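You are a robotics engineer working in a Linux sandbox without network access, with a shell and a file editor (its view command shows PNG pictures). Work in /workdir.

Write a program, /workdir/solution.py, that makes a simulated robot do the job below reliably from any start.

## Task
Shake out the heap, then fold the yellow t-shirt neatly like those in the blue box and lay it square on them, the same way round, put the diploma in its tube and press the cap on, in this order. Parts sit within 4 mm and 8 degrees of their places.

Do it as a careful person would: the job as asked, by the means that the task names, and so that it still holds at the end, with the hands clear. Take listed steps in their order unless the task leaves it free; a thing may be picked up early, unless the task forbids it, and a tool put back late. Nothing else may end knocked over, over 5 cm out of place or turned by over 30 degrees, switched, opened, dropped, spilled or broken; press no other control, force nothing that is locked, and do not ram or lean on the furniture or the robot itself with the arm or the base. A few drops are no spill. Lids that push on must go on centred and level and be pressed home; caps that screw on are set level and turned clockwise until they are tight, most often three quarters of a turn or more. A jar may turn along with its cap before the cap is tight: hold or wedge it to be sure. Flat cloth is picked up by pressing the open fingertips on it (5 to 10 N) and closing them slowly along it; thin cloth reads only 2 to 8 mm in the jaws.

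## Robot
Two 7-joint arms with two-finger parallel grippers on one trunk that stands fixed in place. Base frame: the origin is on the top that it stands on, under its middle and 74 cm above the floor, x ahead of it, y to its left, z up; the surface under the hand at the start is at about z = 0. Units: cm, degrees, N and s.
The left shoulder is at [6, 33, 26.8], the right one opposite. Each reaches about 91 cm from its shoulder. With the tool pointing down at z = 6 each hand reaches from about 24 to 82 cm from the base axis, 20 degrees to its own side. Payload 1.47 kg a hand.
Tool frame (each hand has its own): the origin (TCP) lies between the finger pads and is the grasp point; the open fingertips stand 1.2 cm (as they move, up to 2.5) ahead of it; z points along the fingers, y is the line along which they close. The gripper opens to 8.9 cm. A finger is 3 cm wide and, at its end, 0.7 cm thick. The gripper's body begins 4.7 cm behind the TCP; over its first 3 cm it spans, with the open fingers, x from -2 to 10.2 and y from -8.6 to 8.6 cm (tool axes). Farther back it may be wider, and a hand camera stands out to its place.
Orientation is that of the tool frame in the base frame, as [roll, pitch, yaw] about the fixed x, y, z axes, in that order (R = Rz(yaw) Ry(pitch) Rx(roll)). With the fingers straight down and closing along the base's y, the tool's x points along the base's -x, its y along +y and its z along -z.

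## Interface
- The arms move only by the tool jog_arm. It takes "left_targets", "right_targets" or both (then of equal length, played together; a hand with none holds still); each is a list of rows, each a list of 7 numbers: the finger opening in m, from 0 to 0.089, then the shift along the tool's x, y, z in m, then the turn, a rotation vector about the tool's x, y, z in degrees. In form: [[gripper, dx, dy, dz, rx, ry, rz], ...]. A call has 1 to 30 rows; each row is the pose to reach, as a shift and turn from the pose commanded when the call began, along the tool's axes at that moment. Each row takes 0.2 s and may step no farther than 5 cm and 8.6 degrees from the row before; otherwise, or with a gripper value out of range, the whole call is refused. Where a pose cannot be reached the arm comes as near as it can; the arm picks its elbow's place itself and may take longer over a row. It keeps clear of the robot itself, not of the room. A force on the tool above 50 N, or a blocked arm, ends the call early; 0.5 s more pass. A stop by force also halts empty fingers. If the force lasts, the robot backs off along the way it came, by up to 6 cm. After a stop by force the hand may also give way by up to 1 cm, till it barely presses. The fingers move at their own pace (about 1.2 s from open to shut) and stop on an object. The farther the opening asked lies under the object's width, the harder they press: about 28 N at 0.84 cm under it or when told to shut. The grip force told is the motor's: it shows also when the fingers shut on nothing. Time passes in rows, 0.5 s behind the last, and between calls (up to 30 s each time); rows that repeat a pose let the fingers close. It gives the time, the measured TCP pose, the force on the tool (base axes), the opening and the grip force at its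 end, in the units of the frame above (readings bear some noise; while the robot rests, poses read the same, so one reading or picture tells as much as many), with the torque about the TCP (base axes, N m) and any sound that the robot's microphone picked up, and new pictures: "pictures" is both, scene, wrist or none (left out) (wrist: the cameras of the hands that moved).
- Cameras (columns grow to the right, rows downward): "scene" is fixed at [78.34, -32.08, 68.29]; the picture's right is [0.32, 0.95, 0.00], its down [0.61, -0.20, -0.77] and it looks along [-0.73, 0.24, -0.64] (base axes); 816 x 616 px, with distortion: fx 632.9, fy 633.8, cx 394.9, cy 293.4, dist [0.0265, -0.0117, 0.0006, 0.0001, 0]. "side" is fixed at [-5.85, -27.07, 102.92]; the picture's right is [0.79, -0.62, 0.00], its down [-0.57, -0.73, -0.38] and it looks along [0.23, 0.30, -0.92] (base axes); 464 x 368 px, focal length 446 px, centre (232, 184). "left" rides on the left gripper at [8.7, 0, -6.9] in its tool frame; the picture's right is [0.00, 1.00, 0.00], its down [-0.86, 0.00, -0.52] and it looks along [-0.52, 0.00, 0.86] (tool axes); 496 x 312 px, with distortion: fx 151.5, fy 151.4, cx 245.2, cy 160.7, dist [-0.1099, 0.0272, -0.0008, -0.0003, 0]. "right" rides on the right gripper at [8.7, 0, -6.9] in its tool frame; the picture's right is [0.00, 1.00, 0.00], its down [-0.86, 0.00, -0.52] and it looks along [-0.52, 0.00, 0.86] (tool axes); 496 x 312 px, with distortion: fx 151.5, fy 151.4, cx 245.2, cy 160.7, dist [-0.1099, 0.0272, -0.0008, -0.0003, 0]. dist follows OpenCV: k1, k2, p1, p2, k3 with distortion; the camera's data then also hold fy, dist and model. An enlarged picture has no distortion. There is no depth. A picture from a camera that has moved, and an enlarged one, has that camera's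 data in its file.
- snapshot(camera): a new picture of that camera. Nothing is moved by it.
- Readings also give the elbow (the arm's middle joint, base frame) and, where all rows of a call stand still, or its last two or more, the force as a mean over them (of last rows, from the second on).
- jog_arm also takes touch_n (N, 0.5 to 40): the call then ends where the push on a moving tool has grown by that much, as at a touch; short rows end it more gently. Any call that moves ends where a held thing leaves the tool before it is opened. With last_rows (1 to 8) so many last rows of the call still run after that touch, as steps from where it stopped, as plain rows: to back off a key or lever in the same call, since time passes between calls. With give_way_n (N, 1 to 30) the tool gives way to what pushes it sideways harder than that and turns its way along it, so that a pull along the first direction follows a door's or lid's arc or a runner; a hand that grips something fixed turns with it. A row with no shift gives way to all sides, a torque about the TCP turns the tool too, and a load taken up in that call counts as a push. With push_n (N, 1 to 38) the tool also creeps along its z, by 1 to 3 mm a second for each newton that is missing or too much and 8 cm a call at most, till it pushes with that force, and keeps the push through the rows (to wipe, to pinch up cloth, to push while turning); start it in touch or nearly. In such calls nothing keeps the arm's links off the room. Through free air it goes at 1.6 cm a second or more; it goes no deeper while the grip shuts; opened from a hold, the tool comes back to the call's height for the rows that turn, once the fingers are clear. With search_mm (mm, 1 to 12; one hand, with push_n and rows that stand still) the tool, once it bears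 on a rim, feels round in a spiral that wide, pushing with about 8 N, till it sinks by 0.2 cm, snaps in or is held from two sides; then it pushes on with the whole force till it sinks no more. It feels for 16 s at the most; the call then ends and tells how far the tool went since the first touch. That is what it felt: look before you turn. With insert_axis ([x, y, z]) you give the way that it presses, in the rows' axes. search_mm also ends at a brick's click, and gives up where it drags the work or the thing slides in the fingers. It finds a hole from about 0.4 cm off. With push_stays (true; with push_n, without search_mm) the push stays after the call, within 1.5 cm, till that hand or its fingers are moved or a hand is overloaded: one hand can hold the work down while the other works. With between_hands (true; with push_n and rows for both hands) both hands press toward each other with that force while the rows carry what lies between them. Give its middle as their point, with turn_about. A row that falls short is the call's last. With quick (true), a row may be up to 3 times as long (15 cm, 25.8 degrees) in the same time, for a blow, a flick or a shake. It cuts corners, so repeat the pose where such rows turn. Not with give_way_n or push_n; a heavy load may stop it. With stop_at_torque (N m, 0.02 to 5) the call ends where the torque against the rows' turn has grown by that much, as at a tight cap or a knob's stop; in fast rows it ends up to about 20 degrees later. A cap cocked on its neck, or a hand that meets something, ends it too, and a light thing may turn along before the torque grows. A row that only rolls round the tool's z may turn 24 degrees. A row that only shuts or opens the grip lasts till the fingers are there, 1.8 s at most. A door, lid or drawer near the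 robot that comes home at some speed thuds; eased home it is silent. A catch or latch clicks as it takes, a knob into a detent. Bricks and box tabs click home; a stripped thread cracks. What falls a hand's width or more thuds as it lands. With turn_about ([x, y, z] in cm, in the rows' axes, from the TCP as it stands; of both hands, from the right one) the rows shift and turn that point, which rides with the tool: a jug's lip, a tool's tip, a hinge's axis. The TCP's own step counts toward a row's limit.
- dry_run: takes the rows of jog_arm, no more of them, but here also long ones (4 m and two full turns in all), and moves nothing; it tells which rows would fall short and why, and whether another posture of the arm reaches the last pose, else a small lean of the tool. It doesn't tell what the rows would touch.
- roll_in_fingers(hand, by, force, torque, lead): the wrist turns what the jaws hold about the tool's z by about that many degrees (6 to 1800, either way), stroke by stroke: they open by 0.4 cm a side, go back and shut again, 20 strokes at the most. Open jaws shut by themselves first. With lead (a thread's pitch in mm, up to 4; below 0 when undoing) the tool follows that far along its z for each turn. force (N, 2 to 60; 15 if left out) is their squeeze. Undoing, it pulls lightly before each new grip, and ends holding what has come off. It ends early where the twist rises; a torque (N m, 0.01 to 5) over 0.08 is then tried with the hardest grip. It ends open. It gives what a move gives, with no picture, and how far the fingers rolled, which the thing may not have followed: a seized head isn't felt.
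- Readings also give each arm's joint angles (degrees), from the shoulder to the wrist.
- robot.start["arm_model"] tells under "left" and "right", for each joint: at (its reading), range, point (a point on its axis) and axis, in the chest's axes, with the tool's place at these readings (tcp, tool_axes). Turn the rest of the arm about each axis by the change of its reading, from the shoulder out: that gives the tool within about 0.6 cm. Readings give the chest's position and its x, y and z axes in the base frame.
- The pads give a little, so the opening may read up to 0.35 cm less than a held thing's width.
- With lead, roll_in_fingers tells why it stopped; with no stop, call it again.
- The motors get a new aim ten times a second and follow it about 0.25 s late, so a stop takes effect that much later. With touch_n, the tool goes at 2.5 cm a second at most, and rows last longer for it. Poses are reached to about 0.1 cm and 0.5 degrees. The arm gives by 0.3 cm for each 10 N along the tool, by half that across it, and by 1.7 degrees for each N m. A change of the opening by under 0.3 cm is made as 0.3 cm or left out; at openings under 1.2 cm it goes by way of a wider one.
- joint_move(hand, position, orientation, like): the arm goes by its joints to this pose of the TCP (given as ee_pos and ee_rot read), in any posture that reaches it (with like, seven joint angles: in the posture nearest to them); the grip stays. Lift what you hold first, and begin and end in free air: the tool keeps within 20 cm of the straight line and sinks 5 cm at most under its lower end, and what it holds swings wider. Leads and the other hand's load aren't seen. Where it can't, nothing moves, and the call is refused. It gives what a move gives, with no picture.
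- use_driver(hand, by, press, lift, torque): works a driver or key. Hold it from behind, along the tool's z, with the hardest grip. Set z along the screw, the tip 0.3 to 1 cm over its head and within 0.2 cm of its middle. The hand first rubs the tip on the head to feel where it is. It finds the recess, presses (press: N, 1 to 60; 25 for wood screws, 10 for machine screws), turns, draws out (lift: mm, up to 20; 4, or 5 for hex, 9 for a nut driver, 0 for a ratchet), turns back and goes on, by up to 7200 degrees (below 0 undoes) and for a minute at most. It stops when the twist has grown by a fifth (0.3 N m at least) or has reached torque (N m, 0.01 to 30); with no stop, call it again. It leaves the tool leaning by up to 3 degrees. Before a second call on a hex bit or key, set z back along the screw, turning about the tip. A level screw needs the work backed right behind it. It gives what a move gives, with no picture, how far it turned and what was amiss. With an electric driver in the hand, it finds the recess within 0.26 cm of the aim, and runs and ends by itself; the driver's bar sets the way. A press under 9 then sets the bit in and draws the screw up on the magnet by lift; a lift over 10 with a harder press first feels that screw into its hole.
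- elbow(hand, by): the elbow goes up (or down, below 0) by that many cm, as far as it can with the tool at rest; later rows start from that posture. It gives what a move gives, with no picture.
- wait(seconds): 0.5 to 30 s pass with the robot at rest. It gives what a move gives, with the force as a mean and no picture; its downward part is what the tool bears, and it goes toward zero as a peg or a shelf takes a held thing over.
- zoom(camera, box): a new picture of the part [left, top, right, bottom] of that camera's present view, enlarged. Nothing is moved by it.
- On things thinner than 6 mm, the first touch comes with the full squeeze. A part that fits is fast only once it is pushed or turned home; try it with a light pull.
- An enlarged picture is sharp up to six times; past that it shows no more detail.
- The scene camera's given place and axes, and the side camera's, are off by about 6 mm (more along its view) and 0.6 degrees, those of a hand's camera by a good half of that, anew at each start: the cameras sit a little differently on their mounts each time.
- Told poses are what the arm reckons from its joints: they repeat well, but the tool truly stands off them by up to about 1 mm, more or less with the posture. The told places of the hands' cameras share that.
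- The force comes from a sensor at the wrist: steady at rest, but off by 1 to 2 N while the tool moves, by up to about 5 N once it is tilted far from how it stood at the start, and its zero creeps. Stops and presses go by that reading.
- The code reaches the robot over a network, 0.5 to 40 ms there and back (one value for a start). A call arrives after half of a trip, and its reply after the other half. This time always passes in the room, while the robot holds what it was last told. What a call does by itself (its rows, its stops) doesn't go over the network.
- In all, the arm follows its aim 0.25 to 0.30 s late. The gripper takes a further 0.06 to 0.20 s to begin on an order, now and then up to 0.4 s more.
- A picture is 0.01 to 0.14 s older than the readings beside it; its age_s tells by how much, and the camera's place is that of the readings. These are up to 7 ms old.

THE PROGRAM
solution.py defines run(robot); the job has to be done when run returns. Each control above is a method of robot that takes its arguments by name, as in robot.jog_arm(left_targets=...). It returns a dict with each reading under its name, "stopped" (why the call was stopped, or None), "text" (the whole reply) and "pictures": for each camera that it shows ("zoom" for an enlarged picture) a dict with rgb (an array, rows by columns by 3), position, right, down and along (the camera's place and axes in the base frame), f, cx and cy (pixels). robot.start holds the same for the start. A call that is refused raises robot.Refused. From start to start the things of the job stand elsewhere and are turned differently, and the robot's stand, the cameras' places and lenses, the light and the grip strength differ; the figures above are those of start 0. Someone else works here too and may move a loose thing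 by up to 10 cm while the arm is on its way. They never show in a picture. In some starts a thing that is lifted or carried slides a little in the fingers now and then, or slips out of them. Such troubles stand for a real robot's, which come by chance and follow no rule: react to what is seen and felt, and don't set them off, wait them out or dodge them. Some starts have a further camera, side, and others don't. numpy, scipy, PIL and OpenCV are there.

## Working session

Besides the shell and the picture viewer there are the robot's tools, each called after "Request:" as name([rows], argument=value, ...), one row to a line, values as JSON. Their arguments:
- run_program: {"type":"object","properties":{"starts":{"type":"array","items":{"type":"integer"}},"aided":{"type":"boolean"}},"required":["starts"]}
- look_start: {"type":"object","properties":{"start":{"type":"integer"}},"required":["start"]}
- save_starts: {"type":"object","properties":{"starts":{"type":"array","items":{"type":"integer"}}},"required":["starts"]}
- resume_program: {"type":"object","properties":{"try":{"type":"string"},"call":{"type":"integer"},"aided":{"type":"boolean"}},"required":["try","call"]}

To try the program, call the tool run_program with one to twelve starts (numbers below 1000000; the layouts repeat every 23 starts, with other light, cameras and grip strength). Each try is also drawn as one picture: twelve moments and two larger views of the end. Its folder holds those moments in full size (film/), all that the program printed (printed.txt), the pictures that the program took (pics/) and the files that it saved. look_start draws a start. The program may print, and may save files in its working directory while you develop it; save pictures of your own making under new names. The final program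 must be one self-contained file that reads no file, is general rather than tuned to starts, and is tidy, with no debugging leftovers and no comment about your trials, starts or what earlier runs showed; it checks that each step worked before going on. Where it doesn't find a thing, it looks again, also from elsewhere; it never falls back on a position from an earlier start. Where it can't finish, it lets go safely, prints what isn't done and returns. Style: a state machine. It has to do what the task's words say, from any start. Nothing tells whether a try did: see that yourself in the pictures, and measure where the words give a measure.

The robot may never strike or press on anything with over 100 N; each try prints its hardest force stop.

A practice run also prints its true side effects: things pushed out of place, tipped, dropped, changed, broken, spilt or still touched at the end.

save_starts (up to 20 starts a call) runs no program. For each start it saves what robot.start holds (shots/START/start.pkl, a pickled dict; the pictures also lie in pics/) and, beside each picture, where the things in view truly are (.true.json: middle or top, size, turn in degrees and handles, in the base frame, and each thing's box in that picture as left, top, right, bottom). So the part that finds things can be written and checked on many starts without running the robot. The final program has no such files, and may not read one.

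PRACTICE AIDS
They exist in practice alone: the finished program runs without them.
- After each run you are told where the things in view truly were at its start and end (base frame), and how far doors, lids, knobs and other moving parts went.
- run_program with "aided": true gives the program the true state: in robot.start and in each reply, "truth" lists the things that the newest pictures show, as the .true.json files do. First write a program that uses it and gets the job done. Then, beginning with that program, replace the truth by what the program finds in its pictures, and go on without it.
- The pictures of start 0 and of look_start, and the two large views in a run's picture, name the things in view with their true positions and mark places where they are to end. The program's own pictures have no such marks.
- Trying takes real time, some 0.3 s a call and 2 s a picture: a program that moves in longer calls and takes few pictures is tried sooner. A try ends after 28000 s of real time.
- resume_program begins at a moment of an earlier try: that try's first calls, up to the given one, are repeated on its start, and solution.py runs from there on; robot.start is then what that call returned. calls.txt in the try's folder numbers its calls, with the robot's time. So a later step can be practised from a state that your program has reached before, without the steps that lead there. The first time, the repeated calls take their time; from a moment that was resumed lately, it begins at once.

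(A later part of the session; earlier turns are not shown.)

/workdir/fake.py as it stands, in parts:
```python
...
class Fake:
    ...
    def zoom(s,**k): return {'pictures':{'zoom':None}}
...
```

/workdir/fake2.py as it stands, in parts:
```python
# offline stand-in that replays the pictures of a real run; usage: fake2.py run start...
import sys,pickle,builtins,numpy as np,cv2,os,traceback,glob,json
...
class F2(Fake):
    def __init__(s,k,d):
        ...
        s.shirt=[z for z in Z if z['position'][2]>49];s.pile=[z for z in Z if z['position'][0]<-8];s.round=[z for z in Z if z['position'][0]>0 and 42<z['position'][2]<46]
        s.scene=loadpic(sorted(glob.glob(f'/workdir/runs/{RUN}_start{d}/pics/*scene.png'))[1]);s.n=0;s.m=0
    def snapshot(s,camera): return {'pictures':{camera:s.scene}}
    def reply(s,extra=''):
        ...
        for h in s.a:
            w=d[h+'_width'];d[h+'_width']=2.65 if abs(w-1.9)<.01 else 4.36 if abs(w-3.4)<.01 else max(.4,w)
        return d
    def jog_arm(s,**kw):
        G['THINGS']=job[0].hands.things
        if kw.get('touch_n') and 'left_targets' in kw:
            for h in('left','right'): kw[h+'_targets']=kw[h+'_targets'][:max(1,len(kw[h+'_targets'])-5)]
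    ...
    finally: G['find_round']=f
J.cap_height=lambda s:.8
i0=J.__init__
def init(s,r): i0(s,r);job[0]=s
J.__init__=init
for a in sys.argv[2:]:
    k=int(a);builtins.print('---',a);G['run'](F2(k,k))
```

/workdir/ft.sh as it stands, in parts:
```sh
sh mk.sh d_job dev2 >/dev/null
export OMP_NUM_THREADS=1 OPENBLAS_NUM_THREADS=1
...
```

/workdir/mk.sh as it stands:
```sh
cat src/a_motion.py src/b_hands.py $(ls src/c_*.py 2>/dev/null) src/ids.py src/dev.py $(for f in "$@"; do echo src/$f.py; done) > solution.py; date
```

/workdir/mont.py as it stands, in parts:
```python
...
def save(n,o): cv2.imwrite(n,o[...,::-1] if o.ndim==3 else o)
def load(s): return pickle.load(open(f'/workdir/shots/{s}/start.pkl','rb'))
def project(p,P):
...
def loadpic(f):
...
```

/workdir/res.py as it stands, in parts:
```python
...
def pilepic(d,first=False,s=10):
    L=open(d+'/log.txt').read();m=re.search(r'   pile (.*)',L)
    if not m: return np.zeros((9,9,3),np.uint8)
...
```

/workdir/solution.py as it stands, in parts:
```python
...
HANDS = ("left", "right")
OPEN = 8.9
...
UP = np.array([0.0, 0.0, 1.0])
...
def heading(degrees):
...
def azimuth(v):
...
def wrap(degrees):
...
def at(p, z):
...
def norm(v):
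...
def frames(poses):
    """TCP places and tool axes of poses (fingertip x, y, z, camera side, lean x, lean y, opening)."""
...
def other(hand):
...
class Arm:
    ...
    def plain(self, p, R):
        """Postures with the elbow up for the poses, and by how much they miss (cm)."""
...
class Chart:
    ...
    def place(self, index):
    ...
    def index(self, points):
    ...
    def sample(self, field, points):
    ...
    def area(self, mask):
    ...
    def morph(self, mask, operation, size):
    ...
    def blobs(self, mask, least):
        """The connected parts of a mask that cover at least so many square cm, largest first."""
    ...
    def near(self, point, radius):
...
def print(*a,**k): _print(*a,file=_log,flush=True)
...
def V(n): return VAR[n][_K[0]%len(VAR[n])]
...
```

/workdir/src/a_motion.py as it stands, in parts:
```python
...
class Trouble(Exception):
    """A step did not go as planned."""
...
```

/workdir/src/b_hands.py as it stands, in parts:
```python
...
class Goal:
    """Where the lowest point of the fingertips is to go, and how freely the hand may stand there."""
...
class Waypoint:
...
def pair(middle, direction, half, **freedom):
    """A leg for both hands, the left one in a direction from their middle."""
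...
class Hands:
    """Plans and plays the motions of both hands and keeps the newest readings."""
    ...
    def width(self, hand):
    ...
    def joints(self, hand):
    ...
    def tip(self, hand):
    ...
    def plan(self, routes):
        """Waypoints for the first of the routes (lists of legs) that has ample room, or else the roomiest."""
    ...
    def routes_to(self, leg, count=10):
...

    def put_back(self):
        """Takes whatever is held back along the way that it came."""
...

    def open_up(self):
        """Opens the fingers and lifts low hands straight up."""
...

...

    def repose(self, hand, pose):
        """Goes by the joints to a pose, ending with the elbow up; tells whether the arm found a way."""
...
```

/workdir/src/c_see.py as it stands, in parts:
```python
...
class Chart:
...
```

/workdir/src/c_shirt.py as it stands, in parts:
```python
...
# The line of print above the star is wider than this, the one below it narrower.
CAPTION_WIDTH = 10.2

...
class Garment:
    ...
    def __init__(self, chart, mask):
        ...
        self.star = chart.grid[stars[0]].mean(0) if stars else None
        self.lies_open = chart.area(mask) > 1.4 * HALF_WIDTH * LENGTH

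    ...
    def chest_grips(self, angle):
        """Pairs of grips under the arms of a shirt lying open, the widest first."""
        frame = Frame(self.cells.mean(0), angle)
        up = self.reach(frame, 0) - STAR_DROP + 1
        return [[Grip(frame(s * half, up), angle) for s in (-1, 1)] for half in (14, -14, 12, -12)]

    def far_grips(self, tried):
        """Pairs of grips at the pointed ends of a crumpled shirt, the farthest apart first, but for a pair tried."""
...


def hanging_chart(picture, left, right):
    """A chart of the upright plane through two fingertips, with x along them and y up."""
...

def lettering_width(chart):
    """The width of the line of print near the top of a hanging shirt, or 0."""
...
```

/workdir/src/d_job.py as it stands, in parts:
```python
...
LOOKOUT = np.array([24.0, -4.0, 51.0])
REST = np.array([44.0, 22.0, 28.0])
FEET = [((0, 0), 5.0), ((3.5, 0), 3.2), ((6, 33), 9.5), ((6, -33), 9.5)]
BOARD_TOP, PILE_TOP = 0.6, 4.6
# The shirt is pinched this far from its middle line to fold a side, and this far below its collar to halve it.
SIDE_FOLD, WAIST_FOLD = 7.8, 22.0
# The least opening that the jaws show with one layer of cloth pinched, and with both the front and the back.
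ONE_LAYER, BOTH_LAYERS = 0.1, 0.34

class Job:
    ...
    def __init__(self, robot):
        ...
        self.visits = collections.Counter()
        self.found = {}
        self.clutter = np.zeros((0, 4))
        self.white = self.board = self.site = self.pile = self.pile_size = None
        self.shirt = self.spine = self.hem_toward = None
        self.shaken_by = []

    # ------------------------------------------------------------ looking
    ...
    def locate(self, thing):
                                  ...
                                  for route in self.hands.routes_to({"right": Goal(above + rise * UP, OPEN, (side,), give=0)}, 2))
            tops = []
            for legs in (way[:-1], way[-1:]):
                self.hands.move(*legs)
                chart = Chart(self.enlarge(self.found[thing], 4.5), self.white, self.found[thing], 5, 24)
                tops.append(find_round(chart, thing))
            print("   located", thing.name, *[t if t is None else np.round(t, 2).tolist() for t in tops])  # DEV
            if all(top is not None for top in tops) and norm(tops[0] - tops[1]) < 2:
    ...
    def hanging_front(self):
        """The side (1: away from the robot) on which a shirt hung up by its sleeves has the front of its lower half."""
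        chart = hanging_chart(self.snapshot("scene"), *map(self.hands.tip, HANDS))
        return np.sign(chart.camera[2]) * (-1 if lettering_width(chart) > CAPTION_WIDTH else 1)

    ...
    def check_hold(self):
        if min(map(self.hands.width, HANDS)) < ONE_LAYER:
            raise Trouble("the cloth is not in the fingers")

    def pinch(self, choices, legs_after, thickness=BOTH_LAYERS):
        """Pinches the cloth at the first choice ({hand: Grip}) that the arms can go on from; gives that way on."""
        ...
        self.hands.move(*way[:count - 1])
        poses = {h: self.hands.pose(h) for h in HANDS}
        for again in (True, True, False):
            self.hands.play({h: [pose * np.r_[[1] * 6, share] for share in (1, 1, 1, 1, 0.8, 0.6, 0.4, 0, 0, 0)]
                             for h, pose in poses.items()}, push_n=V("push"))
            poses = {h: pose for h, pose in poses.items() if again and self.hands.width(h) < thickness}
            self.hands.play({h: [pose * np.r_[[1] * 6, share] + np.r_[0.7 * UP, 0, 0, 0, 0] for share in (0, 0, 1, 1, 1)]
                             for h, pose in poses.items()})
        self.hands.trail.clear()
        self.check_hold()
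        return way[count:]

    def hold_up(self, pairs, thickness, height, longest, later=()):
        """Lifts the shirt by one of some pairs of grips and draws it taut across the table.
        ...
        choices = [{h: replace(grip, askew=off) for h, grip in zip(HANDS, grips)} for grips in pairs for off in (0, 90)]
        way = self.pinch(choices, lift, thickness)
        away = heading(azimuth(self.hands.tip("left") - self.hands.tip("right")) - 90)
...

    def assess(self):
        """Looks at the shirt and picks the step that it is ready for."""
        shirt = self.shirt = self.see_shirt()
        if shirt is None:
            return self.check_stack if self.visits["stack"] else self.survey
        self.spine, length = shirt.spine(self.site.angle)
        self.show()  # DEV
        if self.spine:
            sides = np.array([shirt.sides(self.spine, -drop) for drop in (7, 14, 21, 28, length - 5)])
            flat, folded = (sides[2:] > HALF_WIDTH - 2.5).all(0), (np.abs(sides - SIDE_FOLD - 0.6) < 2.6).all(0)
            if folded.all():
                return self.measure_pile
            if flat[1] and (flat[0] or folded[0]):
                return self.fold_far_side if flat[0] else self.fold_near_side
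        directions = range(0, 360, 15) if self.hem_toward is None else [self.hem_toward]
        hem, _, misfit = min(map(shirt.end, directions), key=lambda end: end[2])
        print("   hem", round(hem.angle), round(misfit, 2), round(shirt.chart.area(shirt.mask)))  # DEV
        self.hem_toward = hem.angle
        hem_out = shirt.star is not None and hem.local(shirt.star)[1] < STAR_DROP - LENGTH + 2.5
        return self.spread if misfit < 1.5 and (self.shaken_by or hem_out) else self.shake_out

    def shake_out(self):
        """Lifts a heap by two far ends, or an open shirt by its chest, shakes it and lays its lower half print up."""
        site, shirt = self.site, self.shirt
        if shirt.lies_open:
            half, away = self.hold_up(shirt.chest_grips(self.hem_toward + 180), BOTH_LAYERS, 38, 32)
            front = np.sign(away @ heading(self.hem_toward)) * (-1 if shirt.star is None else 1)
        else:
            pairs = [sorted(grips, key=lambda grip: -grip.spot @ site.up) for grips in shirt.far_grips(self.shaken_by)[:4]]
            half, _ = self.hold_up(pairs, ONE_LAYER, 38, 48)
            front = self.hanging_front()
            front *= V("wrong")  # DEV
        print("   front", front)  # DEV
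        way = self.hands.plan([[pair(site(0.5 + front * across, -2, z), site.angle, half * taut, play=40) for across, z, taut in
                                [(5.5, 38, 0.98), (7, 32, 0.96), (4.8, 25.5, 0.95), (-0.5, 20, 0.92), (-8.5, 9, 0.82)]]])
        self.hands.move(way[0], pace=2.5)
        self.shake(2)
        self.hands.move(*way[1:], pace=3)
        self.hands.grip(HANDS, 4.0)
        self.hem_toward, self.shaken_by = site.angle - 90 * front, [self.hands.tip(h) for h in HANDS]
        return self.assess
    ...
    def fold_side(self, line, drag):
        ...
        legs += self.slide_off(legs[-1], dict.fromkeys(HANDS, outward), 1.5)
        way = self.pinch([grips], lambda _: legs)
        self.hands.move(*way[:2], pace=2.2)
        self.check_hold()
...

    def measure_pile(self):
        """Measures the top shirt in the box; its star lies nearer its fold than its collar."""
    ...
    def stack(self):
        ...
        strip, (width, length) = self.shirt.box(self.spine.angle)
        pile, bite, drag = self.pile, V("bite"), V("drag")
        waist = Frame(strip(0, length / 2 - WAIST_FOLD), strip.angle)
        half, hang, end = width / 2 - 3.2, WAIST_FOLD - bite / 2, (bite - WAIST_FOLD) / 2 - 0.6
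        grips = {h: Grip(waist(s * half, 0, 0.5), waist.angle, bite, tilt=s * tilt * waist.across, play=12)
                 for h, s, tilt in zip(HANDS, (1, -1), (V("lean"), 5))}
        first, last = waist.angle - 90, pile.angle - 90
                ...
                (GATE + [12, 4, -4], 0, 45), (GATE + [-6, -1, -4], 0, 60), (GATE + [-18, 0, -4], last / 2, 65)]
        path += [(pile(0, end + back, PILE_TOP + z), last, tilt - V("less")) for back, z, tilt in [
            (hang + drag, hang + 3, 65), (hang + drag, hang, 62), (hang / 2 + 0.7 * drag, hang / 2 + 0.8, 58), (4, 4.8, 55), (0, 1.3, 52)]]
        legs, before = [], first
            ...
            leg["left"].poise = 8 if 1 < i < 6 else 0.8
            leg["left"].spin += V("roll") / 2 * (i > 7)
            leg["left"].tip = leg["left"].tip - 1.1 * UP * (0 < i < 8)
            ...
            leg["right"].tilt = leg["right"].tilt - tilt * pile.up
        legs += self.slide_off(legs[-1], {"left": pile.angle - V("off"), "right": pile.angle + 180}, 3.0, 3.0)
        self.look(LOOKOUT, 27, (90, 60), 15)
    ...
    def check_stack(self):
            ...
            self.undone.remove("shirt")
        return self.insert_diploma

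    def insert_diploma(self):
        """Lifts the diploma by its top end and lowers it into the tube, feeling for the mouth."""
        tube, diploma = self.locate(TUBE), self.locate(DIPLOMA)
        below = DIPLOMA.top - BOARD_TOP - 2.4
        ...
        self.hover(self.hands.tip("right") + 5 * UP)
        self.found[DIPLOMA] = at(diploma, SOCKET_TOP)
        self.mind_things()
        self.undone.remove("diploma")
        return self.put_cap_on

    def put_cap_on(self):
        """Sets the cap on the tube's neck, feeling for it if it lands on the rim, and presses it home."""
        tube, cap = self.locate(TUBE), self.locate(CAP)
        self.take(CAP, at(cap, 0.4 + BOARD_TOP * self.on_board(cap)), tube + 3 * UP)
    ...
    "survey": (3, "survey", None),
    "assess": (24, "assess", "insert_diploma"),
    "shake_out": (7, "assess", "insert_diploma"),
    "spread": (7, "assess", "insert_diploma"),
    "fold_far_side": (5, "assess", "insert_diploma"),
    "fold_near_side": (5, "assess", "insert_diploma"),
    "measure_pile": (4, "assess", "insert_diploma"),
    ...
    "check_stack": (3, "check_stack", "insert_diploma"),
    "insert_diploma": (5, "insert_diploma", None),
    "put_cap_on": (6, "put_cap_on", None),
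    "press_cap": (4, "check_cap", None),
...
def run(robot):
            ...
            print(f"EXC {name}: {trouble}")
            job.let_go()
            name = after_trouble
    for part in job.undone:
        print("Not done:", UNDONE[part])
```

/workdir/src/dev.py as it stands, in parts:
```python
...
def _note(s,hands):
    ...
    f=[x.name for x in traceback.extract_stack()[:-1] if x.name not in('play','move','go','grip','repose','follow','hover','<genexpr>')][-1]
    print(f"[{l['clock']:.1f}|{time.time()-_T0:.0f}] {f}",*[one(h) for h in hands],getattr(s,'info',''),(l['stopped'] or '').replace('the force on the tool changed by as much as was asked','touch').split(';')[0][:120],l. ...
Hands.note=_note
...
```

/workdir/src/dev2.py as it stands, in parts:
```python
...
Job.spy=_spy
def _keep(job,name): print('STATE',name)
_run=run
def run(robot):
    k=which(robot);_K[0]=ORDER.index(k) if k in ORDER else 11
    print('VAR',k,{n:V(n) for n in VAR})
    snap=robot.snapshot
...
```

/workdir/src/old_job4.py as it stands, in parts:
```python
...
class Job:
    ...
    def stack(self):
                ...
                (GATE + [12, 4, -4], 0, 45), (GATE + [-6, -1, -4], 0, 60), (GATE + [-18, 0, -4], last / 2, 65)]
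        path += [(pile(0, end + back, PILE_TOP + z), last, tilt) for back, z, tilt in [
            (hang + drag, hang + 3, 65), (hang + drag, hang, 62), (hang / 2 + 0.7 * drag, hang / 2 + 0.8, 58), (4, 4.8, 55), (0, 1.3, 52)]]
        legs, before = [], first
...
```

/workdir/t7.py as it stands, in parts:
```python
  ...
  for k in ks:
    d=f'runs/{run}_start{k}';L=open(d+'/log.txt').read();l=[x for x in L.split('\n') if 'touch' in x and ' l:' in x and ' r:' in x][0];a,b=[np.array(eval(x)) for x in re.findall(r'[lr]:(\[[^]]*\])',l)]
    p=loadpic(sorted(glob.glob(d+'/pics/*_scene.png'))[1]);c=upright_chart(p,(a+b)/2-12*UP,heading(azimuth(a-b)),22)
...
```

```bash
cd /workdir && cp src/d_job.py src/old_job6.py && cat sub.py && python - <<'EOF'
from sub import *
J='src/d_job.py';H='src/b_hands.py';S='src/c_shirt.py'
sub(J,('''# The least opening that the jaws show with one layer of cloth pinched, and with both the front and the back.
ONE_LAYER, BOTH_LAYERS = 0.1, 0.34''','''# The least opening that the jaws show with one layer of cloth pinched, with both of a hem, of the body, and with a side under it.
ONE_LAYER, HEM_LAYERS, BOTH_LAYERS, FOLDED_LAYERS = 0.1, 0.27, 0.34, 0.63'''),
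('''REST = np.array([44.0, 22.0, 28.0])
''','''REST = np.array([44.0, 22.0, 28.0])
ASIDE = {"left": np.array([48.0, 36.0, 26.0]), "right": np.array([46.0, -38.0, 28.0])}
'''),
('''        self.shirt = self.spine = self.hem_toward = None
        self.shaken_by = []
''','''        self.shirt = self.spine = self.sides = None
        self.hem_toward, self.let_go_at = 0.0, []
        self.unfolding = [self.shake_out] * 2
        self.folds = 0
'''),
('''        if min(map(self.hands.width, HANDS)) < ONE_LAYER:''','''        if any(self.hands.width(h) < ONE_LAYER for h in HANDS):'''),
('''    def pinch(self, choices, legs_after, thickness=BOTH_LAYERS):''','''    def pinch(self, choices, legs_after, thickness, deeper=np.zeros(3)):'''),
('''        poses = {h: self.hands.pose(h) for h in HANDS}
        for again''','''        poses = {h: self.hands.pose(h) for h in way[count - 1]}
        for again'''),
('''push_n=V("push"))''','''push_n=8)'''),
('''                             for h, pose in poses.items()})
        self.hands.trail.clear()''','''                             for h, pose in poses.items()})
            poses = {h: pose + np.r_[deeper, 0, 0, 0, 0] for h, pose in poses.items()}
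        self.hands.trail.clear()'''),
('''    def hold_up(self, pairs, thickness, height, longest, later=()):''','''    def hold_up(self, pairs, height, longest, *pinching, later=()):'''),
('''self.pinch(choices, lift, thickness)''','''self.pinch(choices, lift, *pinching)'''),
('''        way = self.pinch([grips], lambda _: legs)
        self.spy()''','''        way = self.pinch([grips], lambda _: legs, FOLDED_LAYERS)
        self.spy()'''),
('''pile, bite, drag = self.pile, V("bite"), V("drag")''','''pile, bite, drag = self.pile, 7.0, 1.5'''),
('width / 2 - 3.2','width / 2 - V("inset")'),('(V("lean"), 5))','(V("lean"), V("rlean")))'),
('''last, tilt - V("less")) for back, z, tilt in [
            (hang + drag, hang + 3, 65), (hang + drag, hang, 62), (hang / 2 + 0.7 * drag, hang / 2 + 0.8, 58), (4, 4.8, 55), (0, 1.3, 52)]]''',
'''last, tilt) for back, z, tilt in [
            (hang + drag, hang + 3, 57), (hang + drag, hang, 54), (hang / 2 + 0.7 * drag, hang / 2 + 0.8, 50), (4, 4.8, 47), (0, 1.3, 44)]]'''),
('V("roll") / 2 * (i > 7)','15 * (i > 7)'),('V("off")','140'),
)
between(J,'    def assess(self):','    def measure_pile(self):','''    def assess(self):
        """Looks at the shirt and picks the step that it is ready for."""
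        shirt = self.shirt = self.see_shirt()
        if shirt is None:
            return self.check_stack if self.visits["stack"] else self.survey
        self.hands.settle(REST)
        self.spine, length = shirt.spine(self.site.angle)
        self.show()  # DEV
        if self.spine:
            sides = self.sides = np.array([shirt.sides(self.spine, -drop) for drop in (7, 14, 21, 28, length - 5)])
            flat, folded = (sides[2:] > HALF_WIDTH - 2.5).all(0), (np.abs(sides - SIDE_FOLD - 1.2) < 3.2).all(0)
            if folded.all() and sides.max() < SIDE_FOLD + 1.9 + 0.6 * (self.folds - 2):
                return self.measure_pile
            if (flat | folded).all():
                return self.fold_far_side if flat[0] or sides.max(0).argmax() == 0 else self.fold_near_side
        ends = [shirt.end(self.hem_toward + off) for off in range(0, 360, 15)]
        misfit, self.hem_toward = min((misfit + 0.7 * (abs(wrap(end.angle - self.hem_toward)) > 30), end.angle) for end, _, misfit in ends)
        print("   hem", round(self.hem_toward), round(misfit, 2), round(shirt.chart.area(shirt.mask)))  # DEV
        if shirt.openness > 0.83:
            return self.shake_out
        if shirt.openness > 0.35 and misfit < 1.7 and len(self.let_go_at) == 2:
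            return self.spread
        self.unfolding = self.unfolding or [self.draw_out] * 2 + [self.shake_out] * 3
        return self.unfolding.pop(0)

    def shake_out(self):
        """Lifts a heap by two far ends, or an open shirt by its chest, shakes it and lays its lower half print up."""
        site, shirt = self.site, self.shirt
        if shirt.openness > 0.83:
            half, away = self.hold_up(shirt.chest_grips(self.hem_toward + 180), 38, 32, BOTH_LAYERS)
            front = np.sign(away @ heading(self.hem_toward)) * (-1 if shirt.star is None else 1)
        else:
            pairs = [sorted(grips, key=lambda grip: -grip.spot @ site.up) for grips in shirt.far_grips(self.let_go_at)[:4]]
            half, _ = self.hold_up(pairs, 38 if self.visits["shake_out"] == 1 else V("high"), 52, ONE_LAYER)
            front = self.hanging_front()
        print("   front", front, round(2 * half))  # DEV
        way = self.hands.plan([pair(site(0.5 + front * across, -2, z), site.angle, half * taut, play=40, drift=2) for across, z, taut in
                               [(5.5, 38, 0.98), (7, 32, 0.96), (4.8, 25.5, 0.95), (-0.5, 20, 0.92), (-8.5, 9, 0.82)]]
                              for half in (half, 0.85 * half))
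        self.hands.move(way[0], pace=2.5)
        self.shake(2)
        self.spy()  # DEV
        self.hands.move(*way[1:], pace=3)
        self.hands.grip(HANDS, 4.0)
        self.hem_toward, self.let_go_at = site.angle - 90 * front, [self.hands.tip(h) for h in HANDS]
        return self.assess

    def draw_out(self):
        """Lets a tangled shirt hang from one hand, which untwists it, and lays it out down to its farthest corner."""
        def legs(hands):
            hand, = hands
            line = Frame(self.site(1, -3), self.site.angle + (6 if hand == "left" else 186))
            return [{hand: Goal(line(0, up, z), 0, play=60, tilt=tilt * line.up, drift=3), other(hand): Goal(ASIDE[other(hand)], 3, play=60)}
                    for up, z, tilt in [(-5, 42, 5), (-22, 53, 35), (-16, 45, 25), (0, 27, 0), (19, 7, -15), (24, 2, -20)]]

        if self.hands.holding():
            self.hands.put_back(down_to=25)
            first, *rest = legs(self.hands.holding())
            way = self.hands.plan([*route, *rest] for route in self.hands.routes_to(first))
            self.unfolding = [self.draw_out] * V("redraw") + [self.shake_out] * 3
        else:
            start = self.let_go_at[0] if len(self.let_go_at) == 1 else self.shirt.cells.mean(0)
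            tips = sorted(self.shirt.tips(), key=lambda tip: tip[1] - norm(tip[0].spot - start))
            choices = [{HANDS[int(grip.spot[1] < 0)]: replace(grip, askew=off)} for grip, _ in tips[:3] for off in (0, 90)]
            way = self.pinch(choices, lambda grips: [{h: Goal(at(grip.spot, 16), play=40) for h, grip in grips.items()}, *legs(grips)], ONE_LAYER)
        self.hands.move(*way[:-4], pace=3.5)
        self.hands.play({h: [self.hands.pose(h) - np.r_[drop * UP, 0, 0, 0, 0] for drop in (8, 8, 0, 0) * 2] for h in self.hands.holding()}, quick=True)
        self.spy()  # DEV
        self.check_hold()
        self.hands.move(*way[-4:], pace=3.5)
        self.let_go_at = [self.hands.tip(h) for h in self.hands.holding()]
        self.hands.grip(self.hands.holding(), 4.0)
        return self.assess

    def spread(self):
        """Lifts the shirt by the corners of its hem and lays it flat with the same side up."""
        site = self.site
        grips = sorted(self.shirt.end_grips(self.hem_toward), key=lambda grip: -grip.spot @ heading(site.angle - 30))
        spin = 90 * np.sign((grips[0].spot - grips[1].spot) @ heading(self.hem_toward - 90))

        def legs(half):
            path = [(0, 45, 0), (8, 46, 0), *V("path"), (-13, 7, 0), (-19, 1, 0)]
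            lay = [pair(site(0, up, z), site.angle + spin * min(i + 1, 3) / 3, half, spin=spin / 3 * (i < 3),
                        play=40, tilt=-tilt * site.up, drift=3 if i < 2 else 1) for i, (up, z, tilt) in enumerate(path)]
            return lay + self.slide_off(lay[-1], dict.fromkeys(HANDS, site.angle + 180), 1.0)

        half, _ = self.hold_up([grips], 44, 36, HEM_LAYERS, -1.2 * heading(self.hem_toward), later=legs(13.5))
        self.shake(1)
        self.lay(self.hands.plan(legs(half - slack) for slack in (0.4, 1.0)), 2.8)
        self.hem_toward, self.let_go_at, self.unfolding, self.folds = site.angle + 180, [], [], 0
        return self.assess

    def fold_far_side(self):
        return self.fold_side(1, np.median(self.sides[:, 1]))

    def fold_near_side(self):
        return self.fold_side(-1, np.median(self.sides[:, 0]))

    def fold_side(self, side, opposite):
        """Lifts the shirt along a fold line until that side hangs, and lays it back with the side tucked under.

        Once the opposite side is folded, this one is made the narrower the wider that came out."""
        spine, second = self.spine, opposite < HALF_WIDTH - 3
        line = side * (SIDE_FOLD + second * (0.4 - np.clip(opposite - SIDE_FOLD, 0, 1)))
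        start, drag = V("second") if second else (15, 1.3)
        outward = spine.angle - side * 90
        ups = dict(zip(HANDS, (-4.7, 2.5 - self.shirt.reach(spine.turned(180), -line))))
        grips = {h: Grip(spine(line, up), spine.angle - 90, play=8) for h, up in ups.items()}
        path = [(3, 7, 0), (start, 14.5, 0), (start, 12, 0), (8, 6.3, 10), (3, 3, 20), (-drag, 1.3, 20)]
        legs = [{h: Goal(spine(line - side * back, up + 0.015 * (up + LENGTH / 2), z), 0, play=15, give=30,
                         tilt=tilt * heading(outward), drift=0.7) for h, up in ups.items()} for back, z, tilt in path]
        legs += self.slide_off(legs[-1], dict.fromkeys(HANDS, outward), 1.5)
        way = self.pinch([grips], lambda _: legs, BOTH_LAYERS)
        self.hands.move(*way[:2], pace=2.2)
        self.check_hold()
        self.lay(way[2:], 1.8)
        self.folds += 1
        return self.assess

''')
sub(J,('''    "spread": (7, "assess", "insert_diploma"),
    "fold_far_side": (5, "assess", "insert_diploma"),
    "fold_near_side": (5, "assess", "insert_diploma"),''','''    "draw_out": (6, "assess", "insert_diploma"),
    "spread": (6, "assess", "insert_diploma"),
    "fold_far_side": (6, "assess", "insert_diploma"),
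    "fold_near_side": (6, "assess", "insert_diploma"),'''),('"assess": (24,','"assess": (30,'),('"shake_out": (7,','"shake_out": (10,'),
('''            job.let_go()
            name = after_trouble
''','''            if name in ("shake_out", "spread", "stack") and job.dangles():
                name = "draw_out"
            else:
                job.let_go()
                name = after_trouble
'''),
('''    def pinch(self, choices''','''    def dangles(self):
        """Whether the shirt hangs from one hand alone."""
        return [self.hands.tip(h)[2] > 10 for h in self.hands.holding()] == [True]

    def pinch(self, choices'''))
between(H,'    def put_back(self):','    def open_up(self):','''    def holding(self):
        return [h for h in HANDS if self.width(h) > self.opening[h] + 0.1 and self.last[h + "_grasp_force"] > 5]

    def put_back(self, down_to=0.0):
        """Takes whatever is held back along the way that it came, to where it first reached a height."""
        rows = list(itertools.dropwhile(lambda row: max(pose[2] for pose in row.values()) < down_to, self.trail))
        if rows and self.holding():
            self.follow([{h: Waypoint(np.r_[pose[:6], self.opening[h]], 0) for h, pose in row.items()} for row in rows[::2][::-1]], 3)
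            del self.trail[[row is rows[0] for row in self.trail].index(True):]

''')
sub(H,('''    def repose(self, hand, pose):''','''    def settle(self, left_place):
        """Gives the arms their plain postures back, with the left hand at a place."""
        for hand, pose in zip(HANDS, (np.r_[left_place, -30, 0, 0, OPEN], self.pose("right"))):
            if np.abs(self.arms[hand].plain(*frames(pose[None]))[0] - self.joints(hand))[0, :4].max() > 0.35:
                self.repose(hand, pose)

    def repose(self, hand, pose):'''))
sub(S,('''        self.lies_open = chart.area(mask) > 1.4 * HALF_WIDTH * LENGTH''','''        self.openness = chart.area(mask) / (2 * HALF_WIDTH * LENGTH)'''),
('''        up = self.reach(frame, 0) - STAR_DROP + 1
''','''        up = min(self.reach(frame, s * 14) for s in (-1, 1)) - 5.5
'''),('Pairs of grips under the arms of','Pairs of grips at the arms of'))
between(S,'    def far_grips(self, tried):','def hanging_chart','''    def tips(self):
        """Grips at the pointed ends of a crumpled shirt, each with how blunt it is."""
        chart, edge = self.chart, self.edge
        blunt = 20 * chart.sample(cv2.GaussianBlur(self.mask.astype(np.float32), (0, 0), 1.8 * chart.scale), edge)
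        for i in np.flatnonzero(blunt == ndimage.minimum_filter1d(blunt, 4 * chart.scale, mode="wrap")):
            outward = azimuth(edge[i] - chart.grid[self.mask & chart.near(edge[i], 3.5)].mean(0))
            yield Grip(at(edge[i] - 2.2 * heading(outward), 0), outward), blunt[i]

    def far_grips(self, let_go_at):
        """Pairs of pointed ends, the farthest apart first; after a hold by two hands, with the end that hung lowest."""
        held = Frame(let_go_at[0], azimuth(let_go_at[0] - let_go_at[1])) if len(let_go_at) == 2 else None
        pairs = []
        for (a, blunt_a), (b, blunt_b) in itertools.combinations(self.tips(), 2):
            hung = max(abs(held.local(grip.spot)[0]) for grip in (a, b)) if held else 0
            pairs.append((blunt_a + blunt_b - norm(a.spot - b.spot) - 2 * hung, [a, b]))
        return [grips for _, grips in sorted(pairs, key=lambda pair: pair[0])]


''')
EOF
grep -n "grasp_force" runs/019_start25/printed.txt | head -2; python - <<'EOF'
# hanging-front data check
import glob,re,runpy,numpy as np,os,builtins
os.system('sh mk.sh d_job dev2')
from mont import loadpic
os.chdir('/tmp');G=runpy.run_path('/workdir/solution.py');os.chdir('/workdir')
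for d in sorted(glob.glob('runs/01[569]_*')):
    L=open(d+'/log.txt').read().split('\n');l=[x for x in L if ' hold_up ' in x and 'touch' in x]
    if not l: continue
    p=[np.array(eval(x)) for x in re.findall(r'[lr]:(\[[^]]*\])',l[0])]
    c=G['hanging_chart'](loadpic(sorted(glob.glob(d+'/pics/*scene.png'))[1]),*p)
    cloth=c.morph(c.yellow,2 if 0 else 3,7);st=c.blobs(c.red&c.morph(cloth,1,2)&(np.abs(c.grid[...,0])<9),1.5)
    print(d[5:].replace('_start',':'),'w%.1f'%G['lettering_width'](c),('star %.0f y%.1f'%(c.area(st[0]),c.grid[st[0]][:,1].mean())) if st else '-','A%.0f'%c.area(c.yellow),end=' | ')
EOF
```

```text
def sub(f,*pairs):
    s=open(f).read()
    for a,b in pairs:
        assert s.count(a)==1,(f,a,s.count(a))
        s=s.replace(a,b)
    open(f,'w').write(s)
def between(f,a,b,new):
    s=open(f).read();i=s.index(a);j=s.index(b,i+1) if b else len(s)
    open(f,'w').write(s[:i]+new+s[j:])
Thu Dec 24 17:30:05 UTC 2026
015:0 w12.5 star 11 y-1.0 A773 | 015:12 w9.0 star 5 y-1.4 A857 | 015:13 w9.0 star 5 y0.6 A831 | 015:15 w13.0 star 4 y-3.0 A807 | 015:16 w8.8 star 5 y0.1 A856 | 015:2 w8.8 star 7 y0.9 A873 | 015:4 w12.0 star 13 y-0.9 A826 | 015:5 w11.8 star 11 y-0.8 A770 | 015:6 w8.5 star 3 y3.0 A902 | 015:7 w12.0 star 8 y-1.4 A748 | 015:9 w9.0 star 7 y0.4 A847 | 016:1 w9.0 star 4 y-0.2 A874 | 016:10 w8.2 star 7 y1.7 A450 | 016:11 w9.0 star 8 y1.1 A906 | 016:14 w0.0 - A108 | 016:15 w13.2 star 3 y-2.4 A830 | 016:17 w9.2 star 7 y1.3 A882 | 016:18 w8.8 star 7 y0.4 A597 | 016:20 w11.0 star 12 y-1.3 A734 | 016:21 w11.5 star 15 y-0.7 A715 | 016:3 w11.2 star 12 y-0.2 A590 | 016:4 w11.8 star 11 y-0.8 A779 | 016:7 w12.2 star 7 y-1.5 A784 | 019:22 w9.8 star 11 y-1.1 A795 | 019:23 w12.0 star 9 y-0.7 A767 | 019:24 w8.8 star 2 y1.0 A857 | 019:25 w9.2 star 6 y0.0 A929 | 019:26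 w8.8 star 4 y-1.0 A810 | 019:27 w9.2 star 6 y-0.6 A670 | 019:28 w12.0 star 10 y-1.5 A772 | 019:29 w8.8 star 5 y0.6 A862 | 019:30 w12.5 star 8 y-0.8 A836 | 019:31 w8.5 star 4 y1.7 A891 | 019:32 w11.0 star 7 y-1.2 A613 | 019:33 w12.2 star 10 y-1.7 A812 | 
```

```bash
cd /workdir && python - <<'EOF'
from sub import *
J='src/d_job.py';H='src/b_hands.py';S='src/c_shirt.py'
sub(S,('CAPTION_WIDTH = 10.2','CAPTION_WIDTH = 10.4'))
between(S,'def lettering_width(chart):',None,'''def shows_front(chart):
    """Whether a shirt hung up by its sleeves is seen from the front; its collar may hang over with the upper line of print."""
    x, y = chart.grid[..., 0], chart.grid[..., 1]
    cloth = chart.morph(chart.morph(chart.yellow, cv2.MORPH_CLOSE, 3.5), cv2.MORPH_ERODE, 1.0) & (np.abs(x) < 13)
    if chart.area(chart.red & cloth & (y < -6)) > 5:
        return True
    cloth &= np.abs(y + 5) < 5
    if not cloth.any():
        return False
    blueness = chart.rgb[..., 2] / (chart.rgb[..., 0] + 0.01)
    ink = cloth & (blueness > np.median(blueness[cloth]) + 0.3)
    lines = chart.blobs(chart.morph(ink, cv2.MORPH_DILATE, 1.5), 8)
    return bool(lines) and np.ptp(x[lines[0] & ink]) < CAPTION_WIDTH
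''')
sub(J,('(-1 if lettering_width(chart) > CAPTION_WIDTH else 1)','(1 if shows_front(chart) else -1)'),
('''            tops = []
            for legs in (way[:-1], way[-1:]):
                self.hands.move(*legs)
                chart = Chart(self.enlarge(self.found[thing], 4.5), self.white, self.found[thing], 5, 24)
                tops.append(find_round(chart, thing))
''','''            self.close_ups = []
            for legs in (way[:-1], way[-1:]):
                self.hands.move(*legs)
                self.close_ups.append(Chart(self.enlarge(self.found[thing], 4.5), self.white, self.found[thing], 5, 24))
            tops = [find_round(chart, thing) for chart in self.close_ups]
'''),
('self.found = {}','self.found, self.close_ups = {}, []'),
('''        return self.insert_diploma

    def insert_diploma(self):''','''        return self.check_tube

    def check_tube(self):
        """Measures where the tube stands and looks whether the diploma is in it."""
        tube = self.locate(TUBE)
        ends = [find_round(chart, DIPLOMA) for chart in self.close_ups]
        if not any(end is not None and norm(end - tube) < 1.6 for end in ends):
            return self.insert_diploma
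        self.found[DIPLOMA] = at(self.found[DIPLOMA], SOCKET_TOP)
        self.mind_things()
        self.undone.remove("diploma")
        return self.put_cap_on

    def insert_diploma(self):'''),
('tube, diploma = self.locate(TUBE), self.locate(DIPLOMA)','tube, diploma = self.found[TUBE], self.locate(DIPLOMA)'),
('''        self.found[DIPLOMA] = at(diploma, SOCKET_TOP)
        self.mind_things()
        self.undone.remove("diploma")
        return self.put_cap_on
''','''        return self.check_tube
'''),
('tube, cap = self.locate(TUBE), self.locate(CAP)','tube, cap = self.found[TUBE], self.locate(CAP)'),
('''    "insert_diploma": (5, "insert_diploma", None),
    "put_cap_on": (6, "put_cap_on", None),''','''    "check_tube": (8, "check_tube", None),
    "insert_diploma": (5, "check_tube", None),
    "put_cap_on": (6, "check_cap", None),'''))
s=open(J).read().replace(', "insert_diploma"),',', "check_tube"),');open(J,'w').write(s)
between('src/dev2.py','VAR=','_K=[0]','''_P1=[(23,45.5,20),(21.5,41,20),(15,36,20),(1,23,15)]
_P2=[(22,45,20),(20,40,20),(13,33.5,20),(-1,20.5,15)]
VAR={'lean':[20,20,30],'rlean':[5,5,15,15],'inset':[2.0,2.5],'high':[46],'redraw':[0],'path':[_P1,_P2,_P2,_P1],'second':[(13,.8),(13.5,-.3),(13.5,-.3)],
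'slip':[0,0,0,0,0,('shake_out','left',2),('shake_out','right',2),('spread','left',3),('spread','right',1),('fold_near_side','right',0),('stack','left',1),('stack','right',0)]}
ORDER=[0,1,2,3,4,5,6,7,8,9,10,12]
''')
sub('src/dev2.py',("def _keep(job,name): print('STATE',name)",'''_S={'state':None,'n':None,'done':False}
def _keep(job,name): print('STATE',name);_S.update(state=name,n=None)
_pinch=Job.pinch
def pinch(s,*a,**k):
    r=_pinch(s,*a,**k);_S['n']=0;return r
Job.pinch=pinch
_play=Hands.play
def play(s,tracks,**o):
    try: r=_play(s,tracks,**o)
    except Trouble: s.robot.snapshot(camera='scene');raise
    v=V('slip')
    if v and not _S['done'] and _S['state']==v[0] and _S['n'] is not None and any(map(len,tracks.values())):
        if _S['n']==v[2]:
            _S['done']=True;s.grip([v[1]],4.0);s.grip([v[1]],0,after=1);raise Trouble('FORCED slip')
        _S['n']+=1
    return r
Hands.play=play'''),("{n:V(n) for n in VAR}","{n:(V(n) if n!='path' else V(n)[0]) for n in VAR}"),('else 11','else 0'))
sub('src/dev.py',("l.get('extra',''));","l.get('extra',''),'Q',*[str(np.round(l[h+'_joint angles']).astype(int).tolist()).replace(' ','') for h in hands]);"))
sub('fake2.py',("else max(.4,w)","else max(.7,w);d[h+'_grasp_force']=20*(d[h+'_width']>w)"),
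("if kw.get('touch_n') and 'left_targets' in kw:","if kw.get('touch_n') and 'left_targets' in kw:"),
("J.cap_height=lambda s:.8","""J.cap_height=lambda s:.8
ct=J.check_tube
def check_tube(s):
    f=G['find_round'];G['find_round']=lambda c,t:s.found[G['TUBE']] if s.visits['insert_diploma'] else None
    try: return ct(s)
    finally: G['find_round']=f
J.check_tube=check_tube"""))
EOF
time sh ft.sh 015 "0 2 4" "7 12 15"; sed -n '/--- 0/,/--- 2/p' /tmp/o.txt | grep -E "STATE|hem|front" | tr '\n' ' ' | cut -c1-700
```

```text
0 247.4|25 el 7 238:put_cap_onright=-0.1 241:pressright=-0.1
2 203.5|43 el 5 194:put_cap_onright=-0.1 197:pressright=-0.1
4 491.1|80 el 1 482:put_cap_onright=-0.1 484:pressright=-0.1
7 254.7|16 el 5 245:put_cap_onright=-0.1 248:pressright=-0.1
12 298.0|38 el 8 EXC stack: FORCED slip 289:put_cap_onright=-0.1 291:pressright=-0.1
15 577.1|85 el 10 83:pinch<1 1.6> 568:put_cap_onright=-0.1 570:pressright=-0.1
STATE survey STATE assess    hem 22 2.85 280 STATE shake_out    front -1.0 43 STATE assess    hem -178 0.66 744 STATE spread STATE assess STATE fold_far_side STATE assess STATE fold_near_side STATE assess STATE fold_near_side STATE assess STATE fold_near_side STATE assess STATE measure_pile STATE stack STATE check_stack STATE check_tube STATE insert_diploma STATE check_tube STATE put_cap_on STATE press_cap STATE check_cap 
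real	1m25.301s
user	2m40.032s
sys	0m3.626s
```

```bash
cd /workdir && ls shots | wc -l && cat > t_rec.py <<'EOF'
# plans single states on recorded pictures: t_rec.py run start:idx,idx:state ...
import sys
args=sys.argv[2:];sys.argv=sys.argv[:2]
exec(open('/workdir/fake2.py').read())
import re
for a in args:
    k,idxs,states=a.split(':');k=int(k)
    for i in map(int,idxs.split(',')):
      for st in states.split(','):
        out=[];G['print']=lambda *a,**k:out.append(' '.join(map(str,a)))
        r=F2(k,k);j=J(r);j.visits['survey']=1;j.survey();r.n=i-1;j.visits['shake_out']=2;j.let_go_at=[np.array([25,18,9.]),np.array([27,-20,9.])];nxt=j.assess();out.clear()
        st,*slip=st.split('/');G['VAR']['slip']=[(st,slip[0],int(slip[1]))] if slip else [0];G['_S'].update(state=st,n=None,done=False);G['_K'][0]=int(os.environ.get('K',0))
        try:
            try:
                getattr(j,st)()
                if st=='measure_pile': G['_S']['state']='measure_pile';j.stack();j.check_stack()
            except G['Trouble'] as e:
                if 'FORCED' not in str(e): raise
                out.append('EXC slip %s'%j.dangles());j.draw_out()
            j.see_shirt()
        except G['Trouble'] as e: out.append('EXC '+str(e))
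        if os.environ.get('V'): builtins.print(*[re.sub(r' Q .*','',o)[:220] for o in out],sep='\n')
        builtins.print(k,i,nxt.__name__,'->',st,*slip,*[x for o in out for x in re.findall(r'<\d+ [-\d.]+>|!!\w+=(?:-|0)[\d.]+|EXC.*',o)],flush=True)
EOF
export OMP_NUM_THREADS=1 OPENBLAS_NUM_THREADS=1
(python t_rec.py 019 30:2,3,5,8:draw_out 23:7,8,11,12:draw_out 24:11,14:draw_out,shake_out 22:5,3,7:shake_out 33:10:shake_out > /tmp/a.txt 2>&1 &
python t_rec.py 019 25:1:shake_out/left/2,shake_out/right/2,shake_out/left/0 25:2:spread,spread/left/3,spread/right/3,spread/right/1 27:2:spread,spread/left/3,spread/right/3 25:5:measure_pile/left/1,measure_pile/right/0,measure_pile/right/1 31:6:measure_pile 33:14:measure_pile > /tmp/b.txt 2>&1; wait); cat /tmp/a.txt /tmp/b.txt | cut -c1-200
```

```text
40
30 2 shake_out -> draw_out <0 2.5> <0 3.1>
30 3 shake_out -> draw_out <0 2.1> <0 3.3>
30 5 spread -> draw_out <0 2.1> <0 3.1>
30 8 shake_out -> draw_out <0 2.4> <0 2.7>
23 7 fold_far_side -> draw_out <0 2.6> <0 3.3>
23 8 shake_out -> draw_out <0 2.9> <0 3.3>
23 11 shake_out -> draw_out <0 2.2> <0 3.2>
23 12 shake_out -> draw_out <0 2.5> <0 3.2>
24 11 shake_out -> draw_out <0 3.2> <0 3.0>
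24 11 shake_out -> shake_out <0 2.9> <0 3.3> <0 2.4> <0 2.9>
24 14 shake_out -> draw_out <0 3.0> <0 3.3>
24 14 shake_out -> shake_out <0 1.9> <0 3.3> <0 2.7> <0 2.4>
22 5 spread -> shake_out <0 1.9> <0 3.0> <0 3.3> <0 3.3>
22 3 shake_out -> shake_out <0 2.0> <0 3.3> <0 2.9> <0 2.6>
22 7 shake_out -> shake_out <0 1.8> <0 3.3> <0 2.4> <0 2.1>
33 10 shake_out -> shake_out <0 2.0> <0 3.2> <0 3.3> <0 3.2>
Traceback (most recent call last):
  File "/workdir/t_rec.py", line 15, in <module>
    getattr(j,st)()
    ~~~~~~~~~~~~~^^
  File "solution.py", line 1250, in shake_out
    self.hands.move(way[0], pace=2.5)
    ~~~~~~~~~~~~~~~^^^^^^^^^^^^^^^^^^
  File "solution.py", line 481, in move
    if self.follow(way, pace, **options):
       ~~~~~~~~~~~^^^^^^^^^^^^^^^^^^^^^^
  File "solution.py", line 503, in follow
    return self.play(tracks, **options)
           ~~~~~~~~~^^^^^^^^^^^^^^^^^^^
  File "solution.py", line 1535, in play
    _S['done']=True;s.grip([v[1]],4.0);s.grip([v[1]],0,after=1);raise Trouble('FORCED slip')
                                                                ^^^^^^^^^^^^^^^^^^^^^^^^^^^^
<run_path>.Trouble: FORCED slip

During handling of the above exception, another exception occurred:

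Traceback (most recent call last):
  File "/workdir/t_rec.py", line 19, in <module>
    out.append('EXC slip %s'%j.dangles());j.draw_out()
                                          ~~~~~~~~~~^^
  File "solution.py", line 1268, in draw_out
    first, *rest = legs(self.hands.holding())
                   ~~~~^^^^^^^^^^^^^^^^^^^^^^
  File "solution.py", line 1261, in legs
    hand, = hands
    ^^^^^
ValueError: too many values to unpack (expected 1)
```

```bash
cd /workdir && python - <<'EOF'
from sub import *
sub('fake2.py',(";d[h+'_grasp_force']=20*(d[h+'_width']>w)",""";E=s.__dict__.setdefault('E',set());v=G['V']('slip')
            if v and v[1]==h and G['_S']['done'] and 'x' not in E and w==0: E|={h,'x'}
            if w>1: E.discard(h)
            if h in E: d[h+'_width']=0
            d[h+'_grasp_force']=20*(d[h+'_width']>w)"""))
EOF
cat > t_hem.py <<'EOF'
import sys,glob,runpy,os,numpy as np,json
from mont import loadpic
os.chdir('/tmp');G=runpy.run_path('/workdir/solution.py');os.chdir('/workdir')
def shirts(d):
    Z=[loadpic(f) for f in sorted(glob.glob(d+'/pics/*zoom.png')) if json.load(open(f[:-4]+'.json'))['position'][2]>49]
    w=G['table_colour'](Z[0])
    for z in Z[1:]:
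        c=G['Chart'](z,w,G['at'](z['position'],.6),35)
        m=[m for m in c.cloth() if c.grid[m][:,0].mean()>-5 and c.seen[c.morph(m,1,1)].all()]
        if m: yield G['Garment'](c,m[0])
if __name__=='__main__':
  for k in sys.argv[2:]:
    o=[]
    for i,g in enumerate(shirts(f'runs/{sys.argv[1]}_start{k}')):
        e,h,m=min(map(g.end,range(0,360,15)),key=lambda e:e[2])
        if m<2 and .3<g.openness<.83 and not g.spine(93)[0]: o.append(f'{i+1}:{e.angle:.0f}° h{h:.1f} m{m:.2f} o{g.openness:.2f};')
    print(k,*o)
EOF
export OMP_NUM_THREADS=1 OPENBLAS_NUM_THREADS=1
(python t_hem.py 019 22 23 24 25 26 27 28 30 33 > /tmp/a.txt 2>&1 &
python t_rec.py 019 25:1:shake_out/left/2,shake_out/right/2,shake_out/left/0 25:2:spread,spread/left/3,spread/right/3,spread/right/1 27:2:spread,spread/left/3,spread/right/3 25:5:measure_pile/left/1,measure_pile/right/0,measure_pile/right/1 31:6:measure_pile 33:14:measure_pile > /tmp/b.txt 2>&1; wait); cat /tmp/a.txt /tmp/b.txt | cut -c1-250
```

```text
22 2:-171° h14.9 m0.58 o0.49; 4:-0° h12.9 m1.54 o0.47; 5:-124° h14.7 m0.80 o0.41; 6:-169° h14.3 m0.59 o0.52; 12:-89° h15.2 m0.21 o0.82;
23 2:8° h15.0 m0.67 o0.48; 4:-172° h14.8 m0.93 o0.40; 9:-177° h14.9 m1.94 o0.57; 10:-189° h13.1 m1.43 o0.39; 11:-113° h9.4 m1.70 o0.49;
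24 2:-177° h14.9 m1.17 o0.44; 4:-4° h13.0 m1.25 o0.45; 9:-168° h17.4 m1.83 o0.51; 10:-162° h8.5 m1.63 o0.51; 11:-209° h9.0 m1.82 o0.34;
25 2:5° h15.1 m0.63 o0.55;
26 2:4° h14.7 m0.40 o0.53;
27 2:-179° h14.4 m0.27 o0.51;
28 2:-178° h14.8 m0.40 o0.56;
30 5:-173° h13.1 m0.96 o0.44; 6:-179° h15.9 m1.91 o0.36; 7:-2° h10.8 m1.44 o0.37; 10:-179° h15.1 m1.55 o0.30;
33 2:-178° h14.6 m0.36 o0.53; 5:-86° h14.7 m0.91 o0.42; 6:-86° h14.8 m0.91 o0.42; 7:28° h15.1 m1.39 o0.40; 10:0° h14.9 m0.56 o0.51; 12:-181° h14.1 m0.60 o0.47;
25 1 shake_out -> shake_out left 2 <0 2.5> <0 3.1> <0 2.6> EXC slip True <0 2.5> <0 2.5>
25 1 shake_out -> shake_out right 2 <0 2.5> <0 3.1> <0 2.6> EXC slip True <0 3.3> <0 2.4>
25 1 shake_out -> shake_out left 0 <0 2.5> EXC slip True <0 2.5> <0 2.5>
25 2 spread -> spread <0 2.2> <0 3.3> <0 2.4> <0 2.7>
25 2 spread -> spread left 3 <0 2.2> <0 3.3> <0 2.4> EXC slip True <0 2.6> <0 3.3>
25 2 spread -> spread right 3 <0 2.2> <0 3.3> <0 2.4> EXC slip True <0 3.3> <0 2.7>
25 2 spread -> spread right 1 <0 2.2> <0 3.3> EXC slip True <0 3.3> <0 2.8>
27 2 spread -> spread <0 2.3> <0 3.3> <0 2.2> <0 2.0>
27 2 spread -> spread left 3 <0 2.3> <0 3.3> <0 2.2> EXC slip True <0 2.5> <0 3.3>
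27 2 spread -> spread right 3 <0 2.3> <0 3.3> <0 2.2> EXC slip True <0 3.3> <0 2.8>
25 5 fold_far_side -> measure_pile left 1 <0 3.3> <0 2.6> <0 2.2> EXC slip True <0 2.5> <0 2.9>
25 5 fold_far_side -> measure_pile right 0 <0 3.3> <0 2.6> <0 2.2> EXC slip True <0 2.6> <0 2.5>
25 5 fold_far_side -> measure_pile right 1 <0 3.3> <0 2.6> <0 2.2> EXC slip True <0 2.7> <0 2.5>
31 6 fold_near_side -> measure_pile <0 3.3> <0 2.6> <0 2.5> <0 2.7> <0 3.3>
33 14 fold_far_side -> measure_pile <0 3.3> <0 2.6> <4 1.0> <0 3.1> <0 3.3>
```

```bash
cd /workdir && sed -i "s/ Q .*//" /dev/null; sh mk.sh d_job dev2 && python -c "import ast;ast.parse(open('solution.py').read())" && (OMP_NUM_THREADS=1 python fake2.py 015 9 | grep -E "STATE|EXC" | tr '\n' ' ' | sed 's/STATE //g' | cut -c1-600)
```

```text
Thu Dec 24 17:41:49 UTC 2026
survey assess shake_out assess spread assess fold_far_side assess fold_near_side EXC fold_near_side: FORCED slip assess fold_near_side assess fold_near_side assess fold_near_side assess fold_near_side assess fold_near_side assess measure_pile stack check_stack check_tube insert_diploma check_tube put_cap_on press_cap check_cap sed: couldn't edit /dev/null: not a regular file
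```

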